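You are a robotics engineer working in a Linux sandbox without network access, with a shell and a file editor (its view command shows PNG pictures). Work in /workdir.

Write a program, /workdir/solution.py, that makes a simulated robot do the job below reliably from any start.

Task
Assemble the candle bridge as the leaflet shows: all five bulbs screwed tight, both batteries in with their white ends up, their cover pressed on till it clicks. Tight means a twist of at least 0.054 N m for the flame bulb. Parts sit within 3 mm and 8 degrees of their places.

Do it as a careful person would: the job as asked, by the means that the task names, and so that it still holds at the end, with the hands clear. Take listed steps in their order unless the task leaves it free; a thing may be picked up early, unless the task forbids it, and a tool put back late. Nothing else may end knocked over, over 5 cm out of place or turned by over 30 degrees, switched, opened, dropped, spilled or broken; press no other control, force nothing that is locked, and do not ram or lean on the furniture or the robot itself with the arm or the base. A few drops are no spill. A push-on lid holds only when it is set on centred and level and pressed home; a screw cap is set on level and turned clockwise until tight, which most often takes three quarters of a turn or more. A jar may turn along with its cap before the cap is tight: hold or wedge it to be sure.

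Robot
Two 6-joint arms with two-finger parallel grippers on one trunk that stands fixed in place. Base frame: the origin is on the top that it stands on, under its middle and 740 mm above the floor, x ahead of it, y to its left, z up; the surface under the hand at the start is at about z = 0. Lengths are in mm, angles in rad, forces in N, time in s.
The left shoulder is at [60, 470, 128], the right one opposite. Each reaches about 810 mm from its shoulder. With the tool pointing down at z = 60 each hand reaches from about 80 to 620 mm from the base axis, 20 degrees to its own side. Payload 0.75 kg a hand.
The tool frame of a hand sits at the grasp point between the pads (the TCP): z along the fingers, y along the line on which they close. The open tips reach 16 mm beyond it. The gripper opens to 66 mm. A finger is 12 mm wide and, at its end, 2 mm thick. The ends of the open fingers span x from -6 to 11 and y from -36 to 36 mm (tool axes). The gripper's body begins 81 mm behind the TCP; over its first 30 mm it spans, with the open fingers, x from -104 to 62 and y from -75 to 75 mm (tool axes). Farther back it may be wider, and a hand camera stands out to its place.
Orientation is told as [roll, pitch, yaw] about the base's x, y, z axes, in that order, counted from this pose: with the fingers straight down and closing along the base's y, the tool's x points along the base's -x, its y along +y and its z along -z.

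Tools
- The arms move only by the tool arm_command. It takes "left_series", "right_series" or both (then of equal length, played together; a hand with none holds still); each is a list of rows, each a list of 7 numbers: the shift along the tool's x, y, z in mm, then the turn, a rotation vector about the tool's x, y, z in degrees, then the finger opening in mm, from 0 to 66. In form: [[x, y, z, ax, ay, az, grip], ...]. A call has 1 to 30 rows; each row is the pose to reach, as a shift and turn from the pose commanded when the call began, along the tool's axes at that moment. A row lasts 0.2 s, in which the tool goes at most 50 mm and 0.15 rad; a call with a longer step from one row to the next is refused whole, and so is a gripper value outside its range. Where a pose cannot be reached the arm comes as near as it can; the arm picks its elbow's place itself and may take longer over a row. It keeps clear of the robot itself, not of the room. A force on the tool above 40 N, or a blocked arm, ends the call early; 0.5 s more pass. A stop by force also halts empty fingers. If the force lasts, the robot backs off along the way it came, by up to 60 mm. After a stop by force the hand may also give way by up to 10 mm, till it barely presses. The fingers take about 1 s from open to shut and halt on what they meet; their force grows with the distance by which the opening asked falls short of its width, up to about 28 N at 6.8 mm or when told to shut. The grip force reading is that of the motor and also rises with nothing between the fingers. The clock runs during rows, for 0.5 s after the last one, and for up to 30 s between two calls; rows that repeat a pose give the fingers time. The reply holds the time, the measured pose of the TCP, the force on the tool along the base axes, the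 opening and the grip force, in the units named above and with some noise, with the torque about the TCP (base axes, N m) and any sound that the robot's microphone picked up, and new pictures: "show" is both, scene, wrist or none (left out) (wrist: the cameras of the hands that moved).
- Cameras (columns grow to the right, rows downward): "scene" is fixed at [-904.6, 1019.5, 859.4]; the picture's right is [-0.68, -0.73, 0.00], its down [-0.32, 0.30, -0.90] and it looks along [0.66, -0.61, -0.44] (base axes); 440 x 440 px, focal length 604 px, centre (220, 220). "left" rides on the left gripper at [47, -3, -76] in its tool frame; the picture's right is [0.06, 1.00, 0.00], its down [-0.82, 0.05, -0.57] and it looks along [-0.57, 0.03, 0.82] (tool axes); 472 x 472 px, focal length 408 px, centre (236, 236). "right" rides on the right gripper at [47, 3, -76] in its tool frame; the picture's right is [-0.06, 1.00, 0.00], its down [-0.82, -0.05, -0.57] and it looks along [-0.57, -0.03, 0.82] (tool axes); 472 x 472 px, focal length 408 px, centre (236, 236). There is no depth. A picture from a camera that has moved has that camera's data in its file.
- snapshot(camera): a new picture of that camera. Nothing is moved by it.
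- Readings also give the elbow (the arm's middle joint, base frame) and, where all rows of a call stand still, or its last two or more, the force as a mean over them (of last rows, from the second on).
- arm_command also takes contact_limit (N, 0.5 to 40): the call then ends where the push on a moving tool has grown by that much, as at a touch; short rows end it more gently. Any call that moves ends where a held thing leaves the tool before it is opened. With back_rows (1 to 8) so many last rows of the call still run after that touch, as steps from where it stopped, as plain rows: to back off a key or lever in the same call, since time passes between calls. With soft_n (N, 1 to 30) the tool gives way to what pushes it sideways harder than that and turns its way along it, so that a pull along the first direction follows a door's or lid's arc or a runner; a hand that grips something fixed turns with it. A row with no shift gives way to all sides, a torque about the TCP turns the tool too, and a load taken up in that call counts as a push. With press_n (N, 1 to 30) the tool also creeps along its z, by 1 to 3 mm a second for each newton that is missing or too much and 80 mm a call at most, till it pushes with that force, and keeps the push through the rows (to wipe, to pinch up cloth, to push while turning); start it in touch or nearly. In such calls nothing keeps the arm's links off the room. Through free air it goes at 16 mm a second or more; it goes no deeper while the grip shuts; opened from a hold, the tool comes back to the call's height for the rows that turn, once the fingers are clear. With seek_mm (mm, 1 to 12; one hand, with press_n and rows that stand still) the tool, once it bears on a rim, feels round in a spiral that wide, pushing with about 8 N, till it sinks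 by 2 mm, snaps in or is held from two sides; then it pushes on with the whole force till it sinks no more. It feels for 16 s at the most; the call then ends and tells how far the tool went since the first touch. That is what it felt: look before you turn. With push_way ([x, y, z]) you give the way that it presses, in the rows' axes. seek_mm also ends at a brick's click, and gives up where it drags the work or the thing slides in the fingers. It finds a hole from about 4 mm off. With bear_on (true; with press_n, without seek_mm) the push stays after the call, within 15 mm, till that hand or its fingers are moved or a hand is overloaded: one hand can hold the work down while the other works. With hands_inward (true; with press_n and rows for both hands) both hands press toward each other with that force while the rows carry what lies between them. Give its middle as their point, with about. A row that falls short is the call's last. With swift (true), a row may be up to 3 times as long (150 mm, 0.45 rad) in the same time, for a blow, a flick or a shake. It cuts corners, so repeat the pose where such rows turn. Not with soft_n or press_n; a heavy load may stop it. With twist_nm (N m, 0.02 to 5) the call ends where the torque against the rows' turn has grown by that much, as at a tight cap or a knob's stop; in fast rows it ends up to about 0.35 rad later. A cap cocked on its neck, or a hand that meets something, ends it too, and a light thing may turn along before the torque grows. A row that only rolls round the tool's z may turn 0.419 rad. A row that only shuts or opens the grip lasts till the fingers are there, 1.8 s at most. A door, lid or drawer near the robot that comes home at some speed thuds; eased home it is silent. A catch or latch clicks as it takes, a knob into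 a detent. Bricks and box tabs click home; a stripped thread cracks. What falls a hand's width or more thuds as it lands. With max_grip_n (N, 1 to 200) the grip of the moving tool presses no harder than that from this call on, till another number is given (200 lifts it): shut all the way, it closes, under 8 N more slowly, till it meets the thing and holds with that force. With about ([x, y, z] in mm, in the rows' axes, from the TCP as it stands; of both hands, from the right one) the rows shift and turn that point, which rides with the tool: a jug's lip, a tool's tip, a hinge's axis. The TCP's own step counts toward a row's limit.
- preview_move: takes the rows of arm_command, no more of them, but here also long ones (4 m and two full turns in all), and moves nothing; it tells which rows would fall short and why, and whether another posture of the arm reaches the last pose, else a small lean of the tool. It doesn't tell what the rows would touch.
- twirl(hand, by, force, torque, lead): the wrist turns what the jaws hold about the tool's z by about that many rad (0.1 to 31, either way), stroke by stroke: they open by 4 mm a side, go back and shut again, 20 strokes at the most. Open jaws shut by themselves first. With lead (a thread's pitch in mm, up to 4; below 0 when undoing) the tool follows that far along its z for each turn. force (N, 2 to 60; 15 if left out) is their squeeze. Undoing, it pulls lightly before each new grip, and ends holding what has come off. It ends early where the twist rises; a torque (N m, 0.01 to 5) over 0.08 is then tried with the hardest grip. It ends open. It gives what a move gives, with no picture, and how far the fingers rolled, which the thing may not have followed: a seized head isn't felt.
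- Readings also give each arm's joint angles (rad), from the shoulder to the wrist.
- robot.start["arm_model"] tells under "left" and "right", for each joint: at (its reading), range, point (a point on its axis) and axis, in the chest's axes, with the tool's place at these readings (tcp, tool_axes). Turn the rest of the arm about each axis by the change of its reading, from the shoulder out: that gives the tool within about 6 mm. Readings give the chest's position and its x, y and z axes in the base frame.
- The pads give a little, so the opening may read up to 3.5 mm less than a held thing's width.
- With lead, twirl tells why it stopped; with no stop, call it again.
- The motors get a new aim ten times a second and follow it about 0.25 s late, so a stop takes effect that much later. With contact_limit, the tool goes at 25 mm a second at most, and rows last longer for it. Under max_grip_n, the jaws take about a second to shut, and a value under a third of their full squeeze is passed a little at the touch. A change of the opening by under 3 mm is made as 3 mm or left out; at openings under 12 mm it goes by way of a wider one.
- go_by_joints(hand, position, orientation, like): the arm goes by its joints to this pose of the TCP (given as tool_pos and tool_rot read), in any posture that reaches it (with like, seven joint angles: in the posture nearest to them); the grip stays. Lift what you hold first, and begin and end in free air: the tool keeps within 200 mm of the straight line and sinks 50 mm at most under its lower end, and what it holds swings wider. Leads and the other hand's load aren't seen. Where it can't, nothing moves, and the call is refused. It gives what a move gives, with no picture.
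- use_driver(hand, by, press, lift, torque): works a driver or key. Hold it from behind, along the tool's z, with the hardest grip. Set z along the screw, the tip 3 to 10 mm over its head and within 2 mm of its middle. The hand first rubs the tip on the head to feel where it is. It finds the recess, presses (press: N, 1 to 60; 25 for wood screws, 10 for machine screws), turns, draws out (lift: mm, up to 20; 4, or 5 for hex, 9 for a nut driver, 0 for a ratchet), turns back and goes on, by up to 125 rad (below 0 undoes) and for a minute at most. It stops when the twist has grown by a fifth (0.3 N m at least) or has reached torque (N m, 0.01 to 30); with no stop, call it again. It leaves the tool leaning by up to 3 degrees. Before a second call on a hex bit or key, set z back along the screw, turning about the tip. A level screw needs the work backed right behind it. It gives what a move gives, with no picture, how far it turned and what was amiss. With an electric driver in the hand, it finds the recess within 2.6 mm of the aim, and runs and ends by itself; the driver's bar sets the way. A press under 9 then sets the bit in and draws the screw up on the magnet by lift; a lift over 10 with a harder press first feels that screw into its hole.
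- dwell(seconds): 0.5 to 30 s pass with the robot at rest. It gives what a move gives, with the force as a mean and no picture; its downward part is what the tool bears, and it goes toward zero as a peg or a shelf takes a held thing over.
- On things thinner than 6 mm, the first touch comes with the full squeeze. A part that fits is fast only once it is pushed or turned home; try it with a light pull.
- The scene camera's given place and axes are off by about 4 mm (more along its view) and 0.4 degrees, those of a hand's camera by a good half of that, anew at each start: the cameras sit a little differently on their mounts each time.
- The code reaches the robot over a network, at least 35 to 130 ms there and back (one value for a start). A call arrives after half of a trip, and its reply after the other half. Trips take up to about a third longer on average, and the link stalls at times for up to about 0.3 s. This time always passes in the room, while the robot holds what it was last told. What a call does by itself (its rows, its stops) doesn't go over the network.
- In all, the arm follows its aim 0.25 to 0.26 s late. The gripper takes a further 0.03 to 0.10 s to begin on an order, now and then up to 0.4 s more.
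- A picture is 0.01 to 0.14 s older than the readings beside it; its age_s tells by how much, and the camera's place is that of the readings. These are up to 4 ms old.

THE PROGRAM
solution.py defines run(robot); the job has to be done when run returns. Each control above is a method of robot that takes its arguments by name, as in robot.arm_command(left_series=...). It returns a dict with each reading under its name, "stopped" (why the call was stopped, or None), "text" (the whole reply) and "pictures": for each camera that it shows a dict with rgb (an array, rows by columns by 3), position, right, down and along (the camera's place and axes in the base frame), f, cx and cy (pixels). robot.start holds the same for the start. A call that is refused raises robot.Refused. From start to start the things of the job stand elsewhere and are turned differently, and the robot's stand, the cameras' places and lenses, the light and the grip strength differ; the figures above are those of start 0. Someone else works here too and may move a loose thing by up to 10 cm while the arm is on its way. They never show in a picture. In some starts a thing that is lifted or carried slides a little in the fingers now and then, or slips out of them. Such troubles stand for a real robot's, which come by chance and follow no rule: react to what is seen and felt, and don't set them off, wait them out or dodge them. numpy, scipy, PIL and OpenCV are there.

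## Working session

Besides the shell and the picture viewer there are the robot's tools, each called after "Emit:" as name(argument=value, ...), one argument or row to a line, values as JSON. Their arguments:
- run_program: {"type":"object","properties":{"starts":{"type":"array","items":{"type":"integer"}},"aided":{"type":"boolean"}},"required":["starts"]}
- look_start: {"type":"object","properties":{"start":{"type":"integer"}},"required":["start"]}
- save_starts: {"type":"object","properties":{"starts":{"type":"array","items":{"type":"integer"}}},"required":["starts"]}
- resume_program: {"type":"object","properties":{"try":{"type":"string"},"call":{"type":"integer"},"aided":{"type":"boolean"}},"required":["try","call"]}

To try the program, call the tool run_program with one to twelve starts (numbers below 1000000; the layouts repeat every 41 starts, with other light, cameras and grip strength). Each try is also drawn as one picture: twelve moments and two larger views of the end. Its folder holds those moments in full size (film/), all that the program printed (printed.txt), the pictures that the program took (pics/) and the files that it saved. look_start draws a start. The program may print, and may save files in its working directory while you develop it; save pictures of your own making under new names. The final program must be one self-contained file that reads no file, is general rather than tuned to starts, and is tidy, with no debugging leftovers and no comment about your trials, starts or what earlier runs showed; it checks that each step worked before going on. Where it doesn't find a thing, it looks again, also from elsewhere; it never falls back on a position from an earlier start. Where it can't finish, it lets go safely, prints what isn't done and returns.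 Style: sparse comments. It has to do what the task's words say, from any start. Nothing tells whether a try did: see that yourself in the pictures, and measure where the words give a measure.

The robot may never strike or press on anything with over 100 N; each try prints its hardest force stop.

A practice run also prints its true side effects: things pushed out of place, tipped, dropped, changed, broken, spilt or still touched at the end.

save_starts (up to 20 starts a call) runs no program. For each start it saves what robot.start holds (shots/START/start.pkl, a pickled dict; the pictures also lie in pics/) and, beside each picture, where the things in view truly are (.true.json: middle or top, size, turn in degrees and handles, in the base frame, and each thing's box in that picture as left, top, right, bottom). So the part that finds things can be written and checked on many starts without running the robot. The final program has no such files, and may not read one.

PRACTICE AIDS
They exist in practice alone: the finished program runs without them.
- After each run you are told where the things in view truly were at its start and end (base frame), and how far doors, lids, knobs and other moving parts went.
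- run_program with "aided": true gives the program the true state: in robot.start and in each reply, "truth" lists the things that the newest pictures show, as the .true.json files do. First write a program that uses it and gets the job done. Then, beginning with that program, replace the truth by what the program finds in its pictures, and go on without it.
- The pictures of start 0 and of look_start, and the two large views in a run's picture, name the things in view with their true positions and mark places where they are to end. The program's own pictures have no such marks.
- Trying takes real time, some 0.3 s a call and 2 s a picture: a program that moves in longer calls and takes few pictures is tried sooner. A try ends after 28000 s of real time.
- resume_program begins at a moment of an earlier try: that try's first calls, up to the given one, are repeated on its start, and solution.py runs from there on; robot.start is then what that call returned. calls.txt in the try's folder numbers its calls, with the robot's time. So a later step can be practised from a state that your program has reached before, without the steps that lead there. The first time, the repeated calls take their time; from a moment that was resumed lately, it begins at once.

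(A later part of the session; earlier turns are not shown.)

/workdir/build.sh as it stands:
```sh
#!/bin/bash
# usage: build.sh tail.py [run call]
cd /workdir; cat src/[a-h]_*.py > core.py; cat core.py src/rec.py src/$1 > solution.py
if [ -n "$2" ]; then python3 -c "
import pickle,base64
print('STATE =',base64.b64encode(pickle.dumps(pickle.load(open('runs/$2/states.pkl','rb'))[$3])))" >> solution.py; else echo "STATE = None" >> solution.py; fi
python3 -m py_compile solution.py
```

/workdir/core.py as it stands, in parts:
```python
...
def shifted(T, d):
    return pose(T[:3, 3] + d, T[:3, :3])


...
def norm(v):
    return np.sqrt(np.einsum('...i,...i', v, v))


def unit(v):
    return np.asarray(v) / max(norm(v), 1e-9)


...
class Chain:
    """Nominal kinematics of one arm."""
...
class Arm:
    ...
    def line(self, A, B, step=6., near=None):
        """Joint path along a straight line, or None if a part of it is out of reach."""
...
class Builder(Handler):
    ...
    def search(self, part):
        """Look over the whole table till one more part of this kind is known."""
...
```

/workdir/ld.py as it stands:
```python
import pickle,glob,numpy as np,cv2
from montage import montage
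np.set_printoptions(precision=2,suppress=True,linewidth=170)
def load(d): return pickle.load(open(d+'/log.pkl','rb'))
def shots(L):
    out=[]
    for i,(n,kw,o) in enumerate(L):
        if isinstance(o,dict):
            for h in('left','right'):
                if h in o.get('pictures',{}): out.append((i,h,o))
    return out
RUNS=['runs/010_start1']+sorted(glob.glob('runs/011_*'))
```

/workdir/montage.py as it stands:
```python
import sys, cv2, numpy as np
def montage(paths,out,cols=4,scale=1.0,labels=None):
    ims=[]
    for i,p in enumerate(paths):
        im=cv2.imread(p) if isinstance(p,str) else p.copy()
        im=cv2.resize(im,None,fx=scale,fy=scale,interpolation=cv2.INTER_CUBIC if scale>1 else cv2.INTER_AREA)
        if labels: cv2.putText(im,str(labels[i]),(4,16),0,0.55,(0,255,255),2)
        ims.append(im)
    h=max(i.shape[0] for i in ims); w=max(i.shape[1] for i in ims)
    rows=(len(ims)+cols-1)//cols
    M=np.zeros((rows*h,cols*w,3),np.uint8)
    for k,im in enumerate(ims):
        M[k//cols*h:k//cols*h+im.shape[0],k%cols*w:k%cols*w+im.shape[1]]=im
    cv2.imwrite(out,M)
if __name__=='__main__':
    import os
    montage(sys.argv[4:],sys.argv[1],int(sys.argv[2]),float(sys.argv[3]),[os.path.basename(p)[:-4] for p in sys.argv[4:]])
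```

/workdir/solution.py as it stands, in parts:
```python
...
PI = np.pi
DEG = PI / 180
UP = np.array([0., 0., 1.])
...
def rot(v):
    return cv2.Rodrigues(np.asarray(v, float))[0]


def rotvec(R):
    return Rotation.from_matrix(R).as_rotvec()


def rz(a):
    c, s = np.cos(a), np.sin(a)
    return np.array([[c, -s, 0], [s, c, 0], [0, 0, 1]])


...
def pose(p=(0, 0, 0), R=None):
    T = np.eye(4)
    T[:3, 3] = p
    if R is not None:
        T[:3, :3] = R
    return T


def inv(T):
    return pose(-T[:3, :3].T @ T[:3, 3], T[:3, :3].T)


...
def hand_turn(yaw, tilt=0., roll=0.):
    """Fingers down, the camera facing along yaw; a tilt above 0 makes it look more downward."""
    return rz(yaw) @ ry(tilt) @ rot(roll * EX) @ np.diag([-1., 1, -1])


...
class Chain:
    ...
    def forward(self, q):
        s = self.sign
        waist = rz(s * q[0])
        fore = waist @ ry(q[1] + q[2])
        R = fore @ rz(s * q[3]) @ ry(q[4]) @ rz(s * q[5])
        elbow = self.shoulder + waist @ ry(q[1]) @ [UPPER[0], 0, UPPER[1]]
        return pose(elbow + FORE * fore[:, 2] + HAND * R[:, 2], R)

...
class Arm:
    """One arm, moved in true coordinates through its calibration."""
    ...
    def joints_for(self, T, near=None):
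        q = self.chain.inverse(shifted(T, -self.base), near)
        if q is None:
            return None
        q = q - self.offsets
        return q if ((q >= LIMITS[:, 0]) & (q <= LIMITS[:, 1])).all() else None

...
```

```bash
cd /workdir && python3 - <<'EOF'
from ld import *
import cv2
L=load('runs/030_start24')
ims=[]
for i,h,o in shots(L):
    if i in (182,) or (i>200 and len(ims)<6 and h=='left' and o['left_tool_pos'][2]<120): ims.append(o['pictures'][h]['rgb'][:,:,::-1]); print(i)
ims=ims[:5]+[cv2.resize(L[0][2]['pictures']['scene']['rgb'][:,:,::-1],(472,472))]
while len(ims)<6: ims.append(ims[0]*0)
cv2.imwrite('v.png',np.vstack([np.hstack(ims[:3]),np.hstack(ims[3:])]))
EOF
```

```text
182
209
212
220
233
```

View /workdir/v.png

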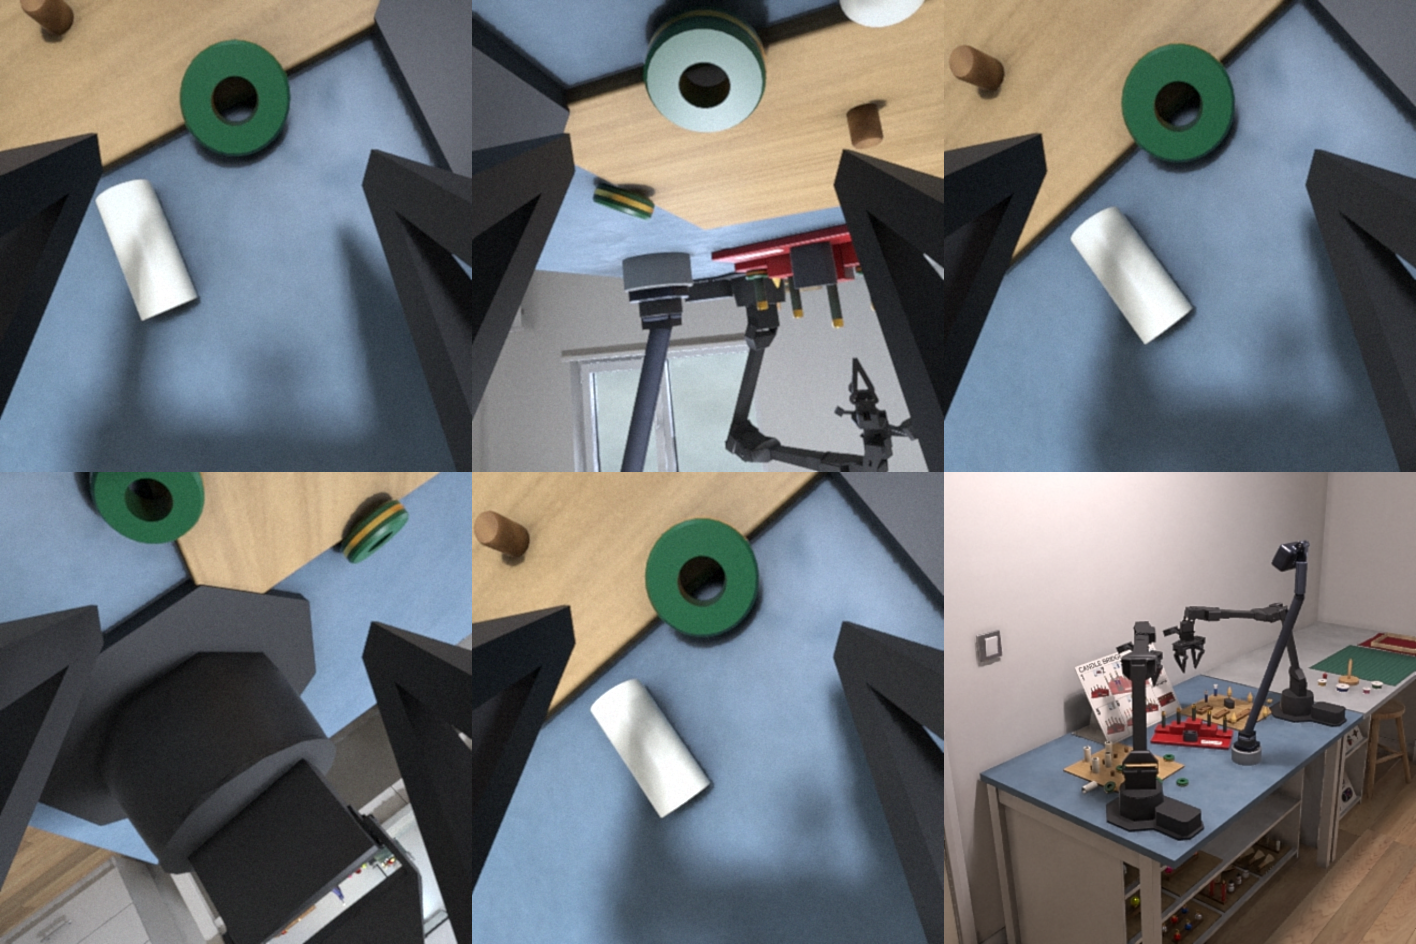

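```bash
cd /workdir && cp solution.py solution_030.py && cat > src/x_probe.py <<'EOF'
def probe(robot):
    rng = np.random.default_rng(1)
    out = []
    for side in ('left', 'right'):
        arm = Arm(robot, side)
        start = pose(robot.start[side + '_tool_pos'], Rotation.from_euler('xyz', robot.start[side + '_tool_rot']).as_matrix() @ hand_turn(0))
        n = 0
        while n < (500 if side == 'left' else 150):
            way = arm.chain.sign * rng.uniform(-.8, 2.5)
            R = rot(rng.uniform(0, 1.05) * rz(rng.uniform(0, 2 * PI))[:, 0]) @ hand_turn(rng.uniform(0, 2 * PI))
            z = rng.uniform(0, 80) if rng.random() < .6 else rng.uniform(80, 300)
            poses = [pose(arm.chain.shoulder * [1, 1, 0] + rz(way)[:, 0] * r + UP * z, R) for r in np.arange(400, 20, -2.)]
            qs = [arm.joints_for(T) for T in poses]
            keep = [k for k, q in enumerate(qs) if q is not None and q[2] > 2.0]
            if len(keep) < 10 or keep[-1] - keep[0] >= len(keep) or abs(np.diff([qs[k] for k in keep], axis=0)).max() > .2:
                continue
            keep = [keep[int(k)] for k in np.linspace(0, len(keep) - 1, min(29, len(keep)))]
            if abs(qs[keep[0]][5] - arm.q[5]) > 2.9: continue
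            mid = arm.chain.forward((arm.q + qs[keep[0]]) / 2)
            rows = [inv(start) @ T for T in [mid] + [poses[k] for k in keep]]
            rows = [[float(v) for v in np.r_[T[:3, 3], rotvec(T[:3, :3]) / DEG, 66].round(3)] for T in rows]
            try:
                text = robot.preview_move(**{side + '_series': rows})['text']
            except robot.Refused as e:
                text = 'REFUSED ' + str(e)
            out.append((side, np.array([qs[k] for k in keep]), text))
            n += 1
    _pickle.dump(out, open('probe.pkl', 'wb'))
def run(robot): probe(robot)
EOF
./build.sh x_probe.py && echo ok
```

```text
ok
```

Emit:
run_program(
  starts=[24],
)

```text
start 24: the program ran to its end; ended at 50 s after 650 calls; force stops 0; side effects: none; picture: runs/031_start24/film.png
truly, at the start (base frame, mm): candle bridge middle [233.0, -11.0, 64.0], turned -155.0 degrees; candle collar middle [66.0, 267.0, 7.0], turned -163.0 degrees; candle sleeve middle [408.0, 338.0, 32.0], turned 10.0 degrees; candle collar middle [196.0, 171.0, 15.0], turned 150.0 degrees; candle sleeve middle [328.0, 381.0, 32.0], turned -5.0 degrees; candle sleeve middle [326.0, 326.0, 32.0], turned 44.0 degrees; candle collar middle [269.0, 323.0, 15.0], turned 178.0 degrees; candle sleeve middle [271.0, 468.0, 11.0], turned 0.0 degrees; candle collar middle [217.0, 433.0, 14.0], turned 29.0 degrees; candle sleeve middle [379.0, 266.0, 32.0], turned -28.0 degrees; battery middle [408.0, -412.0, 33.0], turned 175.0 degrees; battery middle [399.0, -332.0, 33.0], turned -10.0 degrees; flame bulb middle [180.0, -199.0, 34.0], turned 39.0 degrees; flame bulb middle [125.0, -337.0, 26.0], turned -135.0 degrees; flame bulb middle [246.0, -421.0, 34.0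], turned -130.0 degrees; flame bulb middle [347.0, -425.0, 34.0], turned 172.0 degrees
truly, at the end (base frame, mm): candle bridge middle [233.0, -11.0, 64.0], turned -155.0 degrees; candle collar middle [66.0, 267.0, 7.0], turned -163.0 degrees; candle sleeve middle [408.0, 338.0, 32.0], turned 10.0 degrees; candle collar middle [196.0, 171.0, 15.0], turned 150.0 degrees; candle sleeve middle [328.0, 381.0, 32.0], turned -5.0 degrees; candle sleeve middle [326.0, 326.0, 32.0], turned 44.0 degrees; candle collar middle [269.0, 323.0, 15.0], turned 178.0 degrees; candle sleeve middle [271.0, 468.0, 11.0], turned 0.0 degrees; candle collar middle [217.0, 433.0, 14.0], turned 29.0 degrees; candle sleeve middle [379.0, 266.0, 32.0], turned -28.0 degrees; battery middle [408.0, -412.0, 33.0], turned 175.0 degrees; battery middle [399.0, -332.0, 33.0], turned -10.0 degrees; flame bulb middle [180.0, -199.0, 34.0], turned 39.0 degrees; flame bulb middle [125.0, -337.0, 26.0], turned -135.0 degrees; flame bulb middle [246.0, -421.0, 34.0], turned -130.0 degrees; flame bulb middle [347.0, -425.0, 34.0], turned 172.0 degrees
```

```bash
cd /workdir && python3 - <<'EOF'
import pickle,numpy as np
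np.set_printoptions(precision=2,suppress=True,linewidth=200)
P=pickle.load(open('runs/031_start24/probe.pkl','rb'))
for s,q,t in P[:8]:
    print(s,len(q),q[0],q[-1]); print(t[:900]); print()
EOF
```

```text
left 29 [0.79 0.44 2.01 0.1  1.68 0.42] [0.69 0.08 2.7  0.02 1.36 0.35]
left hand would fall short: row 13, 14, 15, 16, 17, 18, 19, 20, 21, 22, 23, 24, 25, 26, 27, 28, 29, 30 (row 13: the arm would meet the robot's body; short by 7.0 mm and 0.0 rad; no clear posture reaches the last pose from here)

left 29 [0.06 0.38 2.   0.28 1.55 2.78] [-0.23 -0.09  2.75  0.08  1.31  2.56]
left hand would fall short: row 20, 21, 22, 23, 24, 25, 26, 27, 28, 29, 30 (row 20: the arm would meet the robot's body; short by 7.0 mm and 0.0 rad; no clear posture reaches the last pose from here)

left 29 [-0.15  0.09  2.01  0.06  0.77  1.58] [-0.2  -0.82  2.75  0.06  0.94  1.54]
left hand would fall short: row 30 (row 30: the arm would meet the robot's body; short by 13.0 mm and 0.0 rad; no clear posture reaches the last pose from here; it does with the tool turned by [-0.087, 0.506, -0.035] rad about the base axes)

left 29 [ 1.31  0.15  2.   -0.29  1.1  -1.63] [ 1.6  -0.66  2.75 -0.24  1.22 -1.38]
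left hand would fall short: row 25, 26, 27, 28, 29, 30 (row 25: the arm would meet the robot's body; short by 6.0 mm and 0.0 rad; no clear posture reaches the last pose from here)

left 29 [-0.14 -0.26  2.   -0.04  1.33 -1.  ] [ 0.12 -1.2   2.46 -0.06  1.82 -0.77]
every row is in reach

left 29 [ 0.1  -0.12  2.    0.    1.26 -1.66] [ 0.08 -1.2   2.6   0.    1.73 -1.67]
left hand would fall short: row 28, 29, 30 (row 28: the arm would meet the robot's body; short by 6.0 mm and 0.0 rad; no clear posture reaches the last pose from here)

left 29 [ 0.02  0.09  2.34 -1.25  0.24  0.96] [ 0.1  -0.26  2.75 -1.46  0.28  1.24]
every row is in reach

left 29 [ 2.63 -0.62  2.   -0.45  1.76  2.7 ] [ 2.99 -0.83  2.1  -0.45  2.01  2.98]
every row is in reach
```

```bash
cd /workdir && cat > fitself.py <<'EOF'
import pickle,numpy as np,re,collections
from core import *
np.set_printoptions(precision=2,suppress=True,linewidth=200)
P=pickle.load(open('runs/031_start24/probe.pkl','rb'))
why=collections.Counter()
free=[];bound=[]
for s,q,t in P:
    ch=Chain(s)
    m=re.search(r'would fall short: row ([\d, ]+) \(row (\d+): ([^;]*);',t)
    if t.startswith('every'):
        why['free']+=1; free+= [(ch,x) for x in q]; continue
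    if not m: why[t[:60]]+=1; continue
    k=int(m.group(2))-2; why[m.group(3)]+=1
    if k<1: why['early']+=1; continue
    if 'body' in m.group(3):
        bound.append((ch,q[k-1],q[k]))
    free+=[(ch,x) for x in q[:k]]
print(why,len(free),len(bound))
pickle.dump((free,bound),open('self.pkl','wb'))
for ch,a,b in bound[:60]:
    T=ch.forward((a+b)/2); sh=ch.shoulder
    r=lambda d: norm((T[:3,3]-d*T[:3,2]-sh)[:2])
    rad=unit((T[:3,3]-sh)*[1,1,0])
    print(ch.sign,(a+b)/2,'z %3.0f'%T[2,3],'r0 %3.0f r100 %3.0f r200 %3.0f'%(r(0),r(100),r(200)),'x.rad %.2f'%(T[:3,0]@rad), 'z.rad %.2f'%(T[:3,2]@rad))
EOF
python3 fitself.py
```

```text
Counter({"the arm would meet the robot's body": 421, 'free': 178, 'early': 111, 'joint 6 at its end (1 is at the shoulder)': 50, "the arm can't take that pose from this posture": 1}) 12750 360
-1.0 [0.77 0.3  2.28 0.09 1.55 0.4 ] z  34 r0 139 r100 222 r200 305 x.rad -0.42 z.rad -0.82
-1.0 [-0.07  0.09  2.49  0.2   1.38  2.66] z  32 r0 112 r100 177 r200 247 x.rad 0.79 z.rad -0.60
-1.0 [-0.19 -0.79  2.74  0.06  0.92  1.54] z  79 r0 161 r100 134 r200 107 x.rad 0.06 z.rad 0.27
-1.0 [ 1.48 -0.45  2.63 -0.27  1.11 -1.46] z  60 r0 152 r100 158 r200 169 x.rad 0.35 z.rad -0.04
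-1.0 [ 0.09 -1.08  2.58  0.    1.63 -1.67] z 142 r0  65 r100  64 r200  64 x.rad 0.08 z.rad 0.01
-1.0 [ 1.31 -0.46  2.73  0.21  0.77  1.2 ] z  34 r0 174 r100 161 r200 149 x.rad -0.06 z.rad 0.14
-1.0 [-0.39 -0.29  2.55 -0.04  1.09  1.61] z  46 r0 162 r100 183 r200 204 x.rad -0.04 z.rad -0.21
-1.0 [ 2.65  0.02  2.35 -0.17  1.57  1.21] z  73 r0 138 r100 205 r200 275 x.rad -0.57 z.rad -0.65
-1.0 [ 0.29  0.16  2.51  0.43  1.24 -1.47] z  12 r0 144 r100 186 r200 244 x.rad -0.86 z.rad -0.30
-1.0 [-0.08 -0.25  2.44 -0.08  1.36 -1.04] z  78 r0 150 r100 189 r200 228 x.rad -0.33 z.rad -0.38
-1.0 [ 1.18 -0.2   2.65  0.43  1.03  0.3 ] z  24 r0 154 r100 167 r200 190 x.rad -0.46 z.rad -0.07
-1.0 [ 0.07  0.01  2.52 -0.33  1.09 -1.48] z  11 r0 160 r100 194 r200 234 x.rad 0.51 z.rad -0.29
-1.0 [-0.5  -0.09  2.64  0.4   0.93 -1.52] z   2 r0 158 r100 176 r200 201 x.rad -0.70 z.rad -0.13
-1.0 [ 1.75 -1.08  2.54  0.05  1.72  1.53] z 154 r0  53 r100  57 r200  62 x.rad 0.12 z.rad -0.04
-1.0 [-0.43 -0.02  2.51  0.06  1.05 -1.26] z   7 r0 158 r100 197 r200 236 x.rad -0.39 z.rad -0.39
-1.0 [1.7  0.05 2.55 0.56 1.07 2.01] z   7 r0 176 r100 195 r200 228 x.rad 0.99 z.rad -0.09
-1.0 [ 0.99 -0.11  2.43  0.29  1.49  1.01] z  77 r0 138 r100 188 r200 246 x.rad 0.12 z.rad -0.43
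-1.0 [ 0.4   0.19  2.69  0.91  1.15 -1.91] z  13 r0 179 r100 167 r200 194 x.rad -0.88 z.rad 0.31
-1.0 [-0.51 -0.33  2.71  0.7   0.99  2.16] z  46 r0 184 r100 166 r200 166 x.rad 0.97 z.rad 0.25
-1.0 [ 2.46 -0.07  2.41 -0.06  1.28  2.85] z  45 r0 162 r100 208 r200 253 x.rad 0.81 z.rad -0.45
-1.0 [-0.53 -0.65  2.64 -0.04  1.19  0.36] z  81 r0 131 r100 135 r200 139 x.rad -0.96 z.rad -0.04
-1.0 [ 1.83 -0.55  2.71 -0.12  1.06  0.83] z  50 r0 130 r100 136 r200 143 x.rad -0.83 z.rad -0.06
-1.0 [-0.14  0.18  2.38  0.03  1.4  -0.7 ] z  24 r0 132 r100 205 r200 278 x.rad -0.56 z.rad -0.73
-1.0 [-0.66 -0.61  2.68  0.36  1.24  1.87] z  77 r0 131 r100 131 r200 140 x.rad 0.83 z.rad 0.05
-1.0 [ 0.09 -0.09  2.66  0.59  1.1  -0.41] z  24 r0 157 r100 166 r200 196 x.rad -0.77 z.rad 0.03
-1.0 [ 0.9  -0.45  2.54 -0.28  1.31  2.08] z  89 r0 145 r100 161 r200 183 x.rad 0.00 z.rad -0.13
-1.0 [-0.2  -0.72  2.65 -0.23  1.16 -1.83] z  91 r0 145 r100 135 r200 128 x.rad 0.59 z.rad 0.11
-1.0 [-0.39 -0.3   2.67  0.52  0.91  0.25] z  34 r0 182 r100 176 r200 178 x.rad -0.51 z.rad 0.11
-1.0 [ 0.19  0.26  2.36 -0.32  1.45 -1.14] z  29 r0 146 r100 210 r200 284 x.rad 0.37 z.rad -0.55
-1.0 [ 1.42 -0.32  2.43 -0.13  2.    2.44] z 167 r0  61 r100 139 r200 220 x.rad 0.14 z.rad -0.71
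-1.0 [ 2.16  0.24  2.33 -0.02  1.52  2.78] z  37 r0 128 r100 209 r200 291 x.rad 0.53 z.rad -0.81
-1.0 [-0.38 -0.09  2.56 -0.13  0.98 -1.89] z   7 r0 160 r100 189 r200 219 x.rad 0.52 z.rad -0.28
-1.0 [-0.79 -0.24  2.61  0.42  1.07  1.69] z  40 r0 166 r100 177 r200 196 x.rad 0.74 z.rad -0.05
-1.0 [ 1.21 -0.03  2.62 -0.48  1.48  1.44] z  66 r0 114 r100 146 r200 209 x.rad -0.98 z.rad -0.05
-1.0 [-0.12 -0.62  2.68 -0.08  1.11  0.35] z  67 r0 135 r100 137 r200 139 x.rad -0.98 z.rad -0.02
-1.0 [ 0.31 -0.7   2.7   0.03  1.06  2.61] z  73 r0 141 r100 133 r200 124 x.rad 0.88 z.rad 0.08
-1.0 [-0.89 -0.4   2.7   0.48  1.31  1.66] z  65 r0 124 r100 131 r200 161 x.rad 0.90 z.rad 0.06
-1.0 [ 0.26 -0.3   2.5   0.13  1.78 -0.71] z 124 r0  68 r100 138 r200 211 x.rad -0.76 z.rad -0.64
-1.0 [ 0.37 -0.46  2.65 -0.37  1.01  2.85] z  58 r0 169 r100 164 r200 164 x.rad 0.66 z.rad 0.08
-1.0 [ 1.61 -0.13  2.72 -0.77  1.29  1.71] z  58 r0 161 r100 149 r200 177 x.rad -0.89 z.rad 0.32
-1.0 [ 0.31 -0.53  2.54  0.23  1.32  0.2 ] z  98 r0 144 r100 156 r200 172 x.rad -0.82 z.rad -0.10
-1.0 [ 0.82 -0.14  2.53 -0.35  1.45  1.22] z  69 r0 125 r100 167 r200 223 x.rad -0.89 z.rad -0.31
-1.0 [ 0.45 -0.28  2.68  0.45  1.57 -1.86] z  90 r0  98 r100 119 r200 177 x.rad -0.82 z.rad 0.09
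-1.0 [ 2.51 -1.04  2.51 -0.08  1.91  0.24] z 168 r0  27 r100  46 r200  69 x.rad -0.93 z.rad -0.15
-1.0 [-0.18  0.09  2.36 -0.07  1.71 -0.83] z  85 r0 109 r100 193 r200 278 x.rad -0.21 z.rad -0.83
-1.0 [-0.57 -0.67  2.74 -0.26  0.8  -1.73] z  69 r0 184 r100 153 r200 124 x.rad 0.44 z.rad 0.31
-1.0 [-0.47  0.17  2.39  0.38  1.55  0.64] z  58 r0 142 r100 201 r200 274 x.rad 0.06 z.rad -0.46
-1.0 [ 1.77 -0.57  2.65 -0.02  1.17 -0.27] z  67 r0 127 r100 138 r200 150 x.rad -0.95 z.rad -0.11
-1.0 [ 0.94 -0.27  2.71 -0.1   0.74  0.72] z   4 r0 164 r100 168 r200 172 x.rad -0.85 z.rad -0.03
-1.0 [1.86 0.18 2.35 0.08 1.38 1.86] z  23 r0 145 r100 214 r200 284 x.rad 0.37 z.rad -0.69
-1.0 [-0.51 -0.01  2.4   0.04  1.51 -0.29] z  64 r0 122 r100 191 r200 261 x.rad -0.71 z.rad -0.69
-1.0 [-0.77 -0.44  2.6   0.1   1.05  0.76] z  59 r0 162 r100 168 r200 175 x.rad -0.60 z.rad -0.06
-1.0 [-0.12  0.17  2.43 -0.01  1.22  1.1 ] z   1 r0 138 r100 201 r200 264 x.rad -0.38 z.rad -0.63
-1.0 [ 0.62 -0.25  2.66  0.04  0.77  1.95] z  10 r0 175 r100 179 r200 183 x.rad 0.43 z.rad -0.04
-1.0 [-0.12 -0.56  2.53  0.29  1.84 -0.6 ] z 147 r0  73 r100 110 r200 167 x.rad -0.92 z.rad -0.17
-1.0 [-0.32  0.01  2.33 -0.27  1.57  1.88] z  80 r0 154 r100 213 r200 279 x.rad -0.28 z.rad -0.54
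-1.0 [ 0.39  0.03  2.61  0.57  1.1  -0.89] z  12 r0 158 r100 176 r200 214 x.rad -0.98 z.rad -0.06
-1.0 [-0.38  0.06  2.45 -0.32  1.26 -0.46] z  25 r0 158 r100 203 r200 256 x.rad -0.37 z.rad -0.40
-1.0 [-0.13  0.15  2.54  0.32  1.35  2.56] z  26 r0 108 r100 165 r200 236 x.rad 0.82 z.rad -0.43
-1.0 [ 0.22 -0.56  2.73  0.16  0.98  0.05] z  46 r0 139 r100 138 r200 138 x.rad -0.94 z.rad 0.02
```

```bash
cd /workdir && cat > fitself2.py <<'EOF'
import pickle,numpy as np
from core import *
from scipy.optimize import least_squares
np.set_printoptions(precision=1,suppress=True,linewidth=200)
free,bound=pickle.load(open('self.pkl','rb'))
def frames(L):
    return np.array([shifted(ch.forward(q),-ch.shoulder*[1,1,0]) for ch,q in L]), np.array([q for ch,q in L])
TB,QB=frames([(ch,(a+b)/2) for ch,a,b in bound]); TF,QF=frames(free)
def dist(T,a,b,z0,z1):
    s=np.linspace(a,b,30)
    P=T[:,None,:3,3]-s[None,:,None]*T[:,None,:3,2]
    P=P-np.stack([0*P[...,0],0*P[...,0],np.clip(P[...,2],z0,z1)],-1)
    return norm(P).min(1)
best=None
for x0 in ([20,150,0,100,150],[60,120,0,60,150],[0,200,40,80,130]):
    r=least_squares(lambda x: dist(TB,*x[:4])-x[4],x0,loss='soft_l1',f_scale=3)
    e=dist(TB,*r.x[:4])-r.x[4]
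    print(r.x,np.percentile(e,[0,5,25,50,75,95,100]),np.percentile(dist(TF,*r.x[:4])-r.x[4],[0,.1,1,5]))
import matplotlib; matplotlib.use('Agg'); import matplotlib.pyplot as plt
fig,ax=plt.subplots(1,4,figsize=(20,6))
for A,d in zip(ax,(0,60,100,160)):
    for T,c,s in ((TF,'0.8',2),(TB,'r',6)):
        P=T[:,:3,3]-d*T[:,:3,2]; A.scatter(norm(P[:,:2]),P[:,2],c=c,s=s)
    A.set_title(str(d)); A.set_aspect('equal'); A.grid()
plt.tight_layout(); plt.savefig('v.png',dpi=70)
EOF
python3 fitself2.py
```

```text
[ 54.5 165.7   0.   41.8 174.4] [-43.6 -27.   -9.1   0.1   7.5  22.2  48.8] [-39.3 -28.  -10.    8.6]
[ 54.5 146.1   0.   41.8 174.4] [-43.6 -27.   -9.1   0.1   7.5  22.2  48.8] [-39.3 -28.  -10.    8.6]
[ 54.5 192.1 160.3  41.8 174.4] [-43.6 -27.   -9.1   0.2   7.5  22.2  48.8] [-39.3 -28.  -10.    8.6]Traceback (most recent call last):
  File "/workdir/fitself2.py", line 19, in <module>
    import matplotlib; matplotlib.use('Agg'); import matplotlib.pyplot as plt
    ^^^^^^^^^^^^^^^^^
ModuleNotFoundError: No module named 'matplotlib'
```

```bash
cd /workdir && cat > fitself3.py <<'EOF'
import pickle,numpy as np,cv2
from core import *
free,bound=pickle.load(open('self.pkl','rb'))
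def frames(L):
    return np.array([shifted(ch.forward(q),-ch.shoulder*[1,1,0]) for ch,q in L]), np.array([q for ch,q in L])
TB,QB=frames([(ch,(a+b)/2) for ch,a,b in bound]); TF,QF=frames(free)
ims=[]
for d in (0,40,70,100,130,170):
    im=np.full((450,450,3),255,np.uint8)
    for g in range(0,301,50):
        cv2.line(im,(int(g*1.5),0),(int(g*1.5),450),(220,220,220)); cv2.line(im,(0,449-int(g*1.5)),(450,449-int(g*1.5)),(220,220,220))
    for T,c,s in ((TF,(190,190,150),1),(TB,(0,0,255),2)):
        P=T[:,:3,3]-d*T[:,:3,2]
        for r,z in zip(norm(P[:,:2]),P[:,2]): cv2.circle(im,(int(r*1.5),449-int(z*1.5)),s,c,-1)
    cv2.putText(im,str(d),(5,20),0,.7,(0,0,0)); ims.append(im)
cv2.imwrite('v.png',np.vstack([np.hstack(ims[:3]),np.hstack(ims[3:])]))
EOF
python3 fitself3.py
```

```text
(no output)
```

View /workdir/v.png

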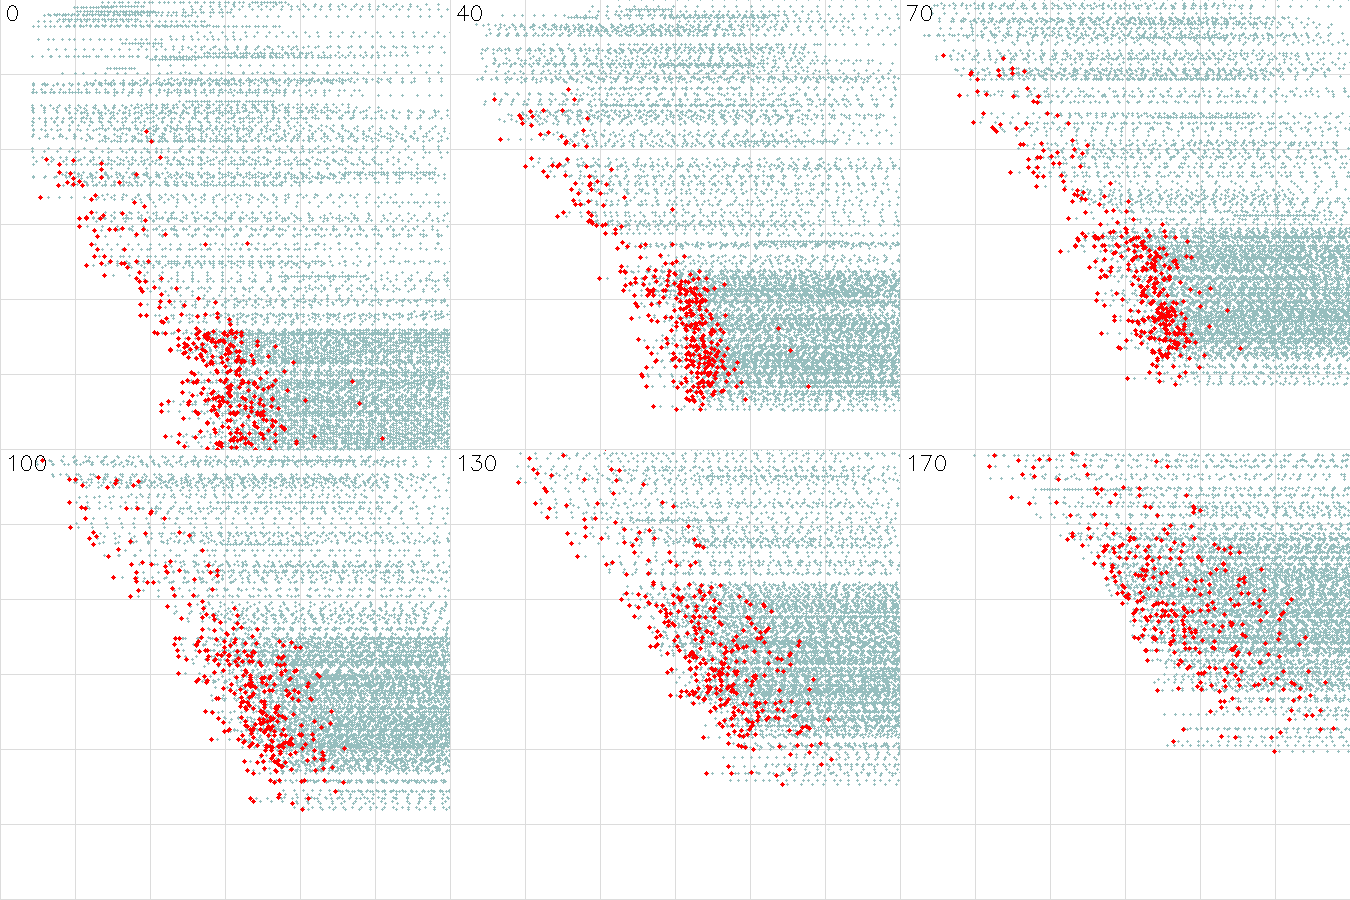

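```bash
cd /workdir && cat > fitself4.py <<'EOF'
import pickle,numpy as np,cv2
from core import *
from scipy.optimize import least_squares
np.set_printoptions(precision=1,suppress=True,linewidth=200)
free,bound=pickle.load(open('self.pkl','rb'))
def frames(L):
    return np.array([shifted(ch.forward(q),-ch.shoulder*[1,1,0]) for ch,q in L]), np.array([q for ch,q in L])
TB,QB=frames([(ch,(a+b)/2) for ch,a,b in bound]); TF,QF=frames(free[::3])
def dist(T,x):
    S=x[2:].reshape(-1,4); S=np.vstack([S,S*[1,-1,1,1]])
    P=T[:,None,:3,3]+np.einsum('nij,kj->nki',T[:,:3,:3],S[:,:3])
    P=P-np.stack([0*P[...,0],0*P[...,0],np.clip(P[...,2],x[0],x[1])],-1)
    return (norm(P)-S[:,3]).min(1)
rng=np.random.default_rng(0)
for K in (1,2,3,4):
    best=None
    for t in range(12):
        x0=np.r_[20,rng.uniform(50,110),np.c_[rng.normal(0,20,K),rng.uniform(0,50,K),-rng.uniform(0,130,K),rng.uniform(100,140,K)].ravel()]
        r=least_squares(lambda x: np.r_[dist(TB,x),np.minimum(dist(TF,x),0),.003*(x-x0)],x0,loss='cauchy',f_scale=3,max_nfev=60)
        if best is None or r.cost<best.cost: best=r
    x=best.x; e=dist(TB,x)
    print(K,best.cost,x[:2],x[2:].reshape(-1,4),np.percentile(e,[0,5,25,50,75,90,95,100]),np.percentile(dist(TF,x),[0,.1,1,5]))
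for k in np.argsort(-e)[:25]: print(e[k].round(),QB[k].round(2)*10,TB[k,:3,3],TB[k,:3,2]*10)
EOF
time python3 fitself4.py
```

```text
1 3580.6206753053675 [40.6 40.6] [[  0.6  37.8 -38.9 141.1]] [-20.3 -11.2  -2.9   2.5  12.2  26.2  39.7  94.8] [-12.5  -9.9  -0.   15.5]
2 3133.113331890673 [39.1 39. ] [[  6.2  36.4  -4.5 123.6]
 [ -2.4  31.8 -76.9 158.2]] [-25.9 -14.9  -4.4   1.5   7.   14.7  26.1  62.7] [-22.9 -15.2  -1.5  12.6]
3 3044.803914275963 [38.9 38.8] [[  -2.1   32.5  -75.6  157.3]
 [-122.7   23.1 -118.7   97. ]
 [   6.2   36.3   -4.5  123.6]] [-25.8 -14.9  -4.3   1.4   6.7  12.9  24.3  56. ] [-22.8 -15.2  -1.5  12.2]
4 3022.9596934592046 [25.4 37.9] [[ -29.8   62.8  -52.   114.4]
 [  25.    61.2  -26.6  107.7]
 [  -0.3   26.2 -100.8  168.5]
 [   3.1   32.8   -6.   126.2]] [-23.6 -14.8  -4.    1.2   6.8  14.3  26.9  58.8] [-20.4 -13.5  -1.   12.3]
59.0 [11.1 -9.2 25.1 -6.1 21.1 24.5] [ 83.   51.8 212.4] [ 2.   6.9 -6.9]
53.0 [-2.  -2.3 26.6  7.9  6.7 20.6] [236.4 -41.5  31.1] [ 2.7 -3.9 -8.8]
52.0 [11.7 -9.  25.2 -6.1 20.6 -4.5] [ 92.9  39.3 205.7] [ 2.6  6.7 -7. ]
50.0 [ 9.2 -1.3 27.  10.9  4.8 21.7] [  81.1 -241.8    7.6] [-1.5 -4.8 -8.6]
48.0 [ 5.5 -3.9 27.2  6.4  5.5 23.1] [ 161.7 -170.6   45.5] [ 1.3 -4.4 -8.9]
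44.0 [ 2.1 -7.1 24.9  4.6 19.4  9.9] [ 20.6 -88.6 183.4] [-6.  -3.  -7.4]
44.0 [-10.2  -7.8  24.1   2.6  19.5   9.4] [ 66.3  15.2 191.2] [-0.1 -4.8 -8.8]
43.0 [  0.3 -10.3  25.6   4.5  19.9  13.8] [ -2.7 -79.7 178.2] [-3.8 -3.9 -8.4]
43.0 [24.1 -2.6 24.3  0.7 12.6 24.8] [-136.  -105.3   72.4] [ 1.7  2.4 -9.6]
36.0 [  3.6 -11.8  24.3   1.   19.2 -16.1] [ 16.9 -25.8 193.5] [ -0.5  -0.8 -10. ]
35.0 [-6.1 -8.5 24.2 -0.3 19.5 25.1] [ 28.7 -27.9 185.1] [-3.3  1.9 -9.3]
34.0 [19.8 -8.1 25.5 -6.2 20.  28.4] [ 92.6 -53.5 195. ] [ 7.   2.8 -6.6]
34.0 [12.  -7.4 24.1 -1.9 20.3 15.4] [ 44.9 -19.6 192.8] [-0.3  5.5 -8.3]
33.0 [24.6 -0.7 24.1 -0.6 12.8 28.5] [-118.4 -110.6   44.9] [ 3.9  2.4 -8.9]
33.0 [  4.1  -3.2  24.4   3.5  19.5 -19.7] [ 33.8 -83.4 164.7] [-8.4  0.2 -5.5]
30.0 [ 19.1  -8.3  24.2   1.2  20.  -10.1] [-31.2  25.1 190.1] [ 0.4 -4.4 -9. ]
28.0 [17.   0.5 25.5  5.6 10.7 20.1] [-111.7 -136.     7.4] [-4.1  4.5 -7.9]
27.0 [  0.3 -10.5  24.6   2.1  19.3  -9.5] [ 24.5  40.  184.4] [-2.1  1.9 -9.6]
27.0 [ 24.2 -10.4  24.7  -1.1  18.6   7.6] [-15.5 -42.2 178.1] [ 1.8  0.1 -9.8]
27.0 [ -7.5  -7.3  24.4   1.5  18.7 -18.1] [ 61.4  18.2 169.8] [-2.2 -3.9 -8.9]
24.0 [12.8 -7.1 24.5 -0.3 19.7 26.6] [ 16.4 -35.4 176.6] [-1.3  5.2 -8.5]
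24.0 [ 6.7 -5.2 26.8  8.2 15.7 22.4] [-30.1 162.2 137.8] [-7.5  3.4 -5.7]
24.0 [-9.9 -8.8 25.5  4.  21.1 18.3] [ 48.5  47.5 187.2] [-0.5  6.8 -7.4]
23.0 [  5.4 -11.2  24.7   1.3  18.3 -19.1] [ 22.8 -43.3 181.1] [-0.9 -0.9 -9.9]
22.0 [ 9.3 -3.5 24.3 -2.6 20.6 16.4] [ 66.6 -13.8 181.8] [-3.1  8.  -5.2]
real	1m25.004s
user	2m29.050s
sys	0m6.787s
```

```bash
cd /workdir && cat > fitself5.py <<'EOF'
import pickle,numpy as np,cv2
from core import *
free,bound=pickle.load(open('self.pkl','rb'))
def frames(L):
    return np.array([shifted(ch.forward(q),-ch.shoulder*[1,1,0]) for ch,q in L]), np.array([q for ch,q in L]), np.array([ch.sign for ch,q in L])
TB,QB,SB=frames([(ch,(a+b)/2) for ch,a,b in bound]); TF,QF,SF=frames(free)
ims=[]
for d in (20,50,80):
    im=np.full((450,450,3),255,np.uint8)
    for g in range(0,451,50): cv2.line(im,(g,0),(g,450),(220,220,220)); cv2.line(im,(0,g),(450,g),(220,220,220))
    for T,S,c,s in ((TF,SF,(190,190,150),1),(TB,SB,(0,0,255),2)):
        P=(T[:,:3,3]-d*T[:,:3,2])*np.c_[S*0+1,S,S*0+1]
        for p,t in zip(P,T):
            if t[2,3]<80: cv2.circle(im,(int(200+p[0]),int(200+p[1])),s,c,-1)
    cv2.putText(im,str(d),(5,20),0,.7,(0,0,0)); ims.append(im)
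P=TB[:,:3,3]-50*TB[:,:3,2]; r=norm(P[:,:2]); rad=P*[1,1,0]/r[:,None]; low=TB[:,2,3]<80
for k in range(3):
    im=np.full((450,450,3),255,np.uint8)
    for a,b,z in zip((TB[:,:3,k]*rad).sum(1)[low],r[low],P[low,2]): cv2.circle(im,(int(225+200*a),int(449-(b-100)*3)),2,(int(z*2),0,255-int(z*2)),-1)
    cv2.putText(im,'xyz'[k],(5,20),0,.7,(0,0,0)); ims.append(im)
cv2.imwrite('v.png',np.vstack([np.hstack(ims[:3]),np.hstack(ims[3:])]))
EOF
python3 fitself5.py; python3 - <<'EOF'
import glob,json,numpy as np
out=[]
for d in sorted(glob.glob('/workdir/shots/*')):
    seen={}
    for f in glob.glob(d+'/**/*.true.json',recursive=True):
        J=json.load(open(f)); J=J if isinstance(J,list) else J.get('things',J)
        for t in J:
            if 'bridge' in t['name']: continue
            c=np.array(t['centre']); seen[tuple(c)]=(round(min(np.hypot(c[0]-60,abs(c[1])-470),999)),t['name'],c.tolist(),t.get('tilt'))
    m=sorted(seen.values())[:2]; out.append((m,d))
for m,d in sorted(out)[:16]: print(d[-8:],m)
EOF
```

```text
shots/23 [(127, 'flame bulb', [186.0, -452.0, 34.0], 0), (134, 'candle collar', [16.0, 343.0, 7.0], 0)]
/shots/0 [(129, 'flame bulb', [186.0, -443.0, 34.0], 0), (141, 'flame bulb', [150.0, -362.0, 34.0], 0)]
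shots/41 [(129, 'flame bulb', [186.0, -443.0, 34.0], 0), (141, 'flame bulb', [150.0, -362.0, 34.0], 0)]
shots/82 [(129, 'flame bulb', [186.0, -443.0, 34.0], 0), (141, 'flame bulb', [150.0, -362.0, 34.0], 0)]
shots/14 [(131, 'candle collar', [188.0, 443.0, 15.0], 0), (212, 'candle collar', [103.0, 262.0, 7.0], 0)]
shots/21 [(133, 'flame bulb', [112.0, -348.0, 26.0], 0), (170, 'candle collar', [169.0, 340.0, 15.0], 0)]
shots/37 [(133, 'flame bulb', [141.0, -364.0, 9.0], 92), (170, 'flame bulb', [230.0, -463.0, 34.0], 0)]
shots/38 [(135, 'candle collar', [174.0, 397.0, 7.0], 0), (216, 'flame bulb', [255.0, -376.0, 34.0], 0)]
shots/32 [(135, 'flame bulb', [135.0, -358.0, 34.0], 0), (138, 'flame bulb', [194.0, -438.0, 34.0], 0)]
shots/34 [(135, 'flame bulb', [194.0, -456.0, 34.0], 0), (200, 'flame bulb', [173.0, -305.0, 26.0], 0)]
shots/10 [(137, 'candle collar', [34.0, 335.0, 7.0], 0), (214, 'flame bulb', [172.0, -288.0, 34.0], 0)]
/shots/1 [(138, 'flame bulb', [190.0, -425.0, 34.0], 0), (145, 'candle collar', [187.0, 399.0, 15.0], 0)]
shots/42 [(138, 'flame bulb', [190.0, -425.0, 34.0], 0), (145, 'candle collar', [187.0, 399.0, 15.0], 0)]
shots/83 [(138, 'flame bulb', [190.0, -425.0, 34.0], 0), (145, 'candle collar', [187.0, 399.0, 15.0], 0)]
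shots/27 [(142, 'flame bulb', [153.0, -363.0, 26.0], 0), (152, 'candle collar', [185.0, 383.0, 15.0], 0)]
shots/15 [(144, 'candle collar', [204.0, 472.0, 15.0], 0), (184, 'candle collar', [172.0, 324.0, 12.0], 20)]
```

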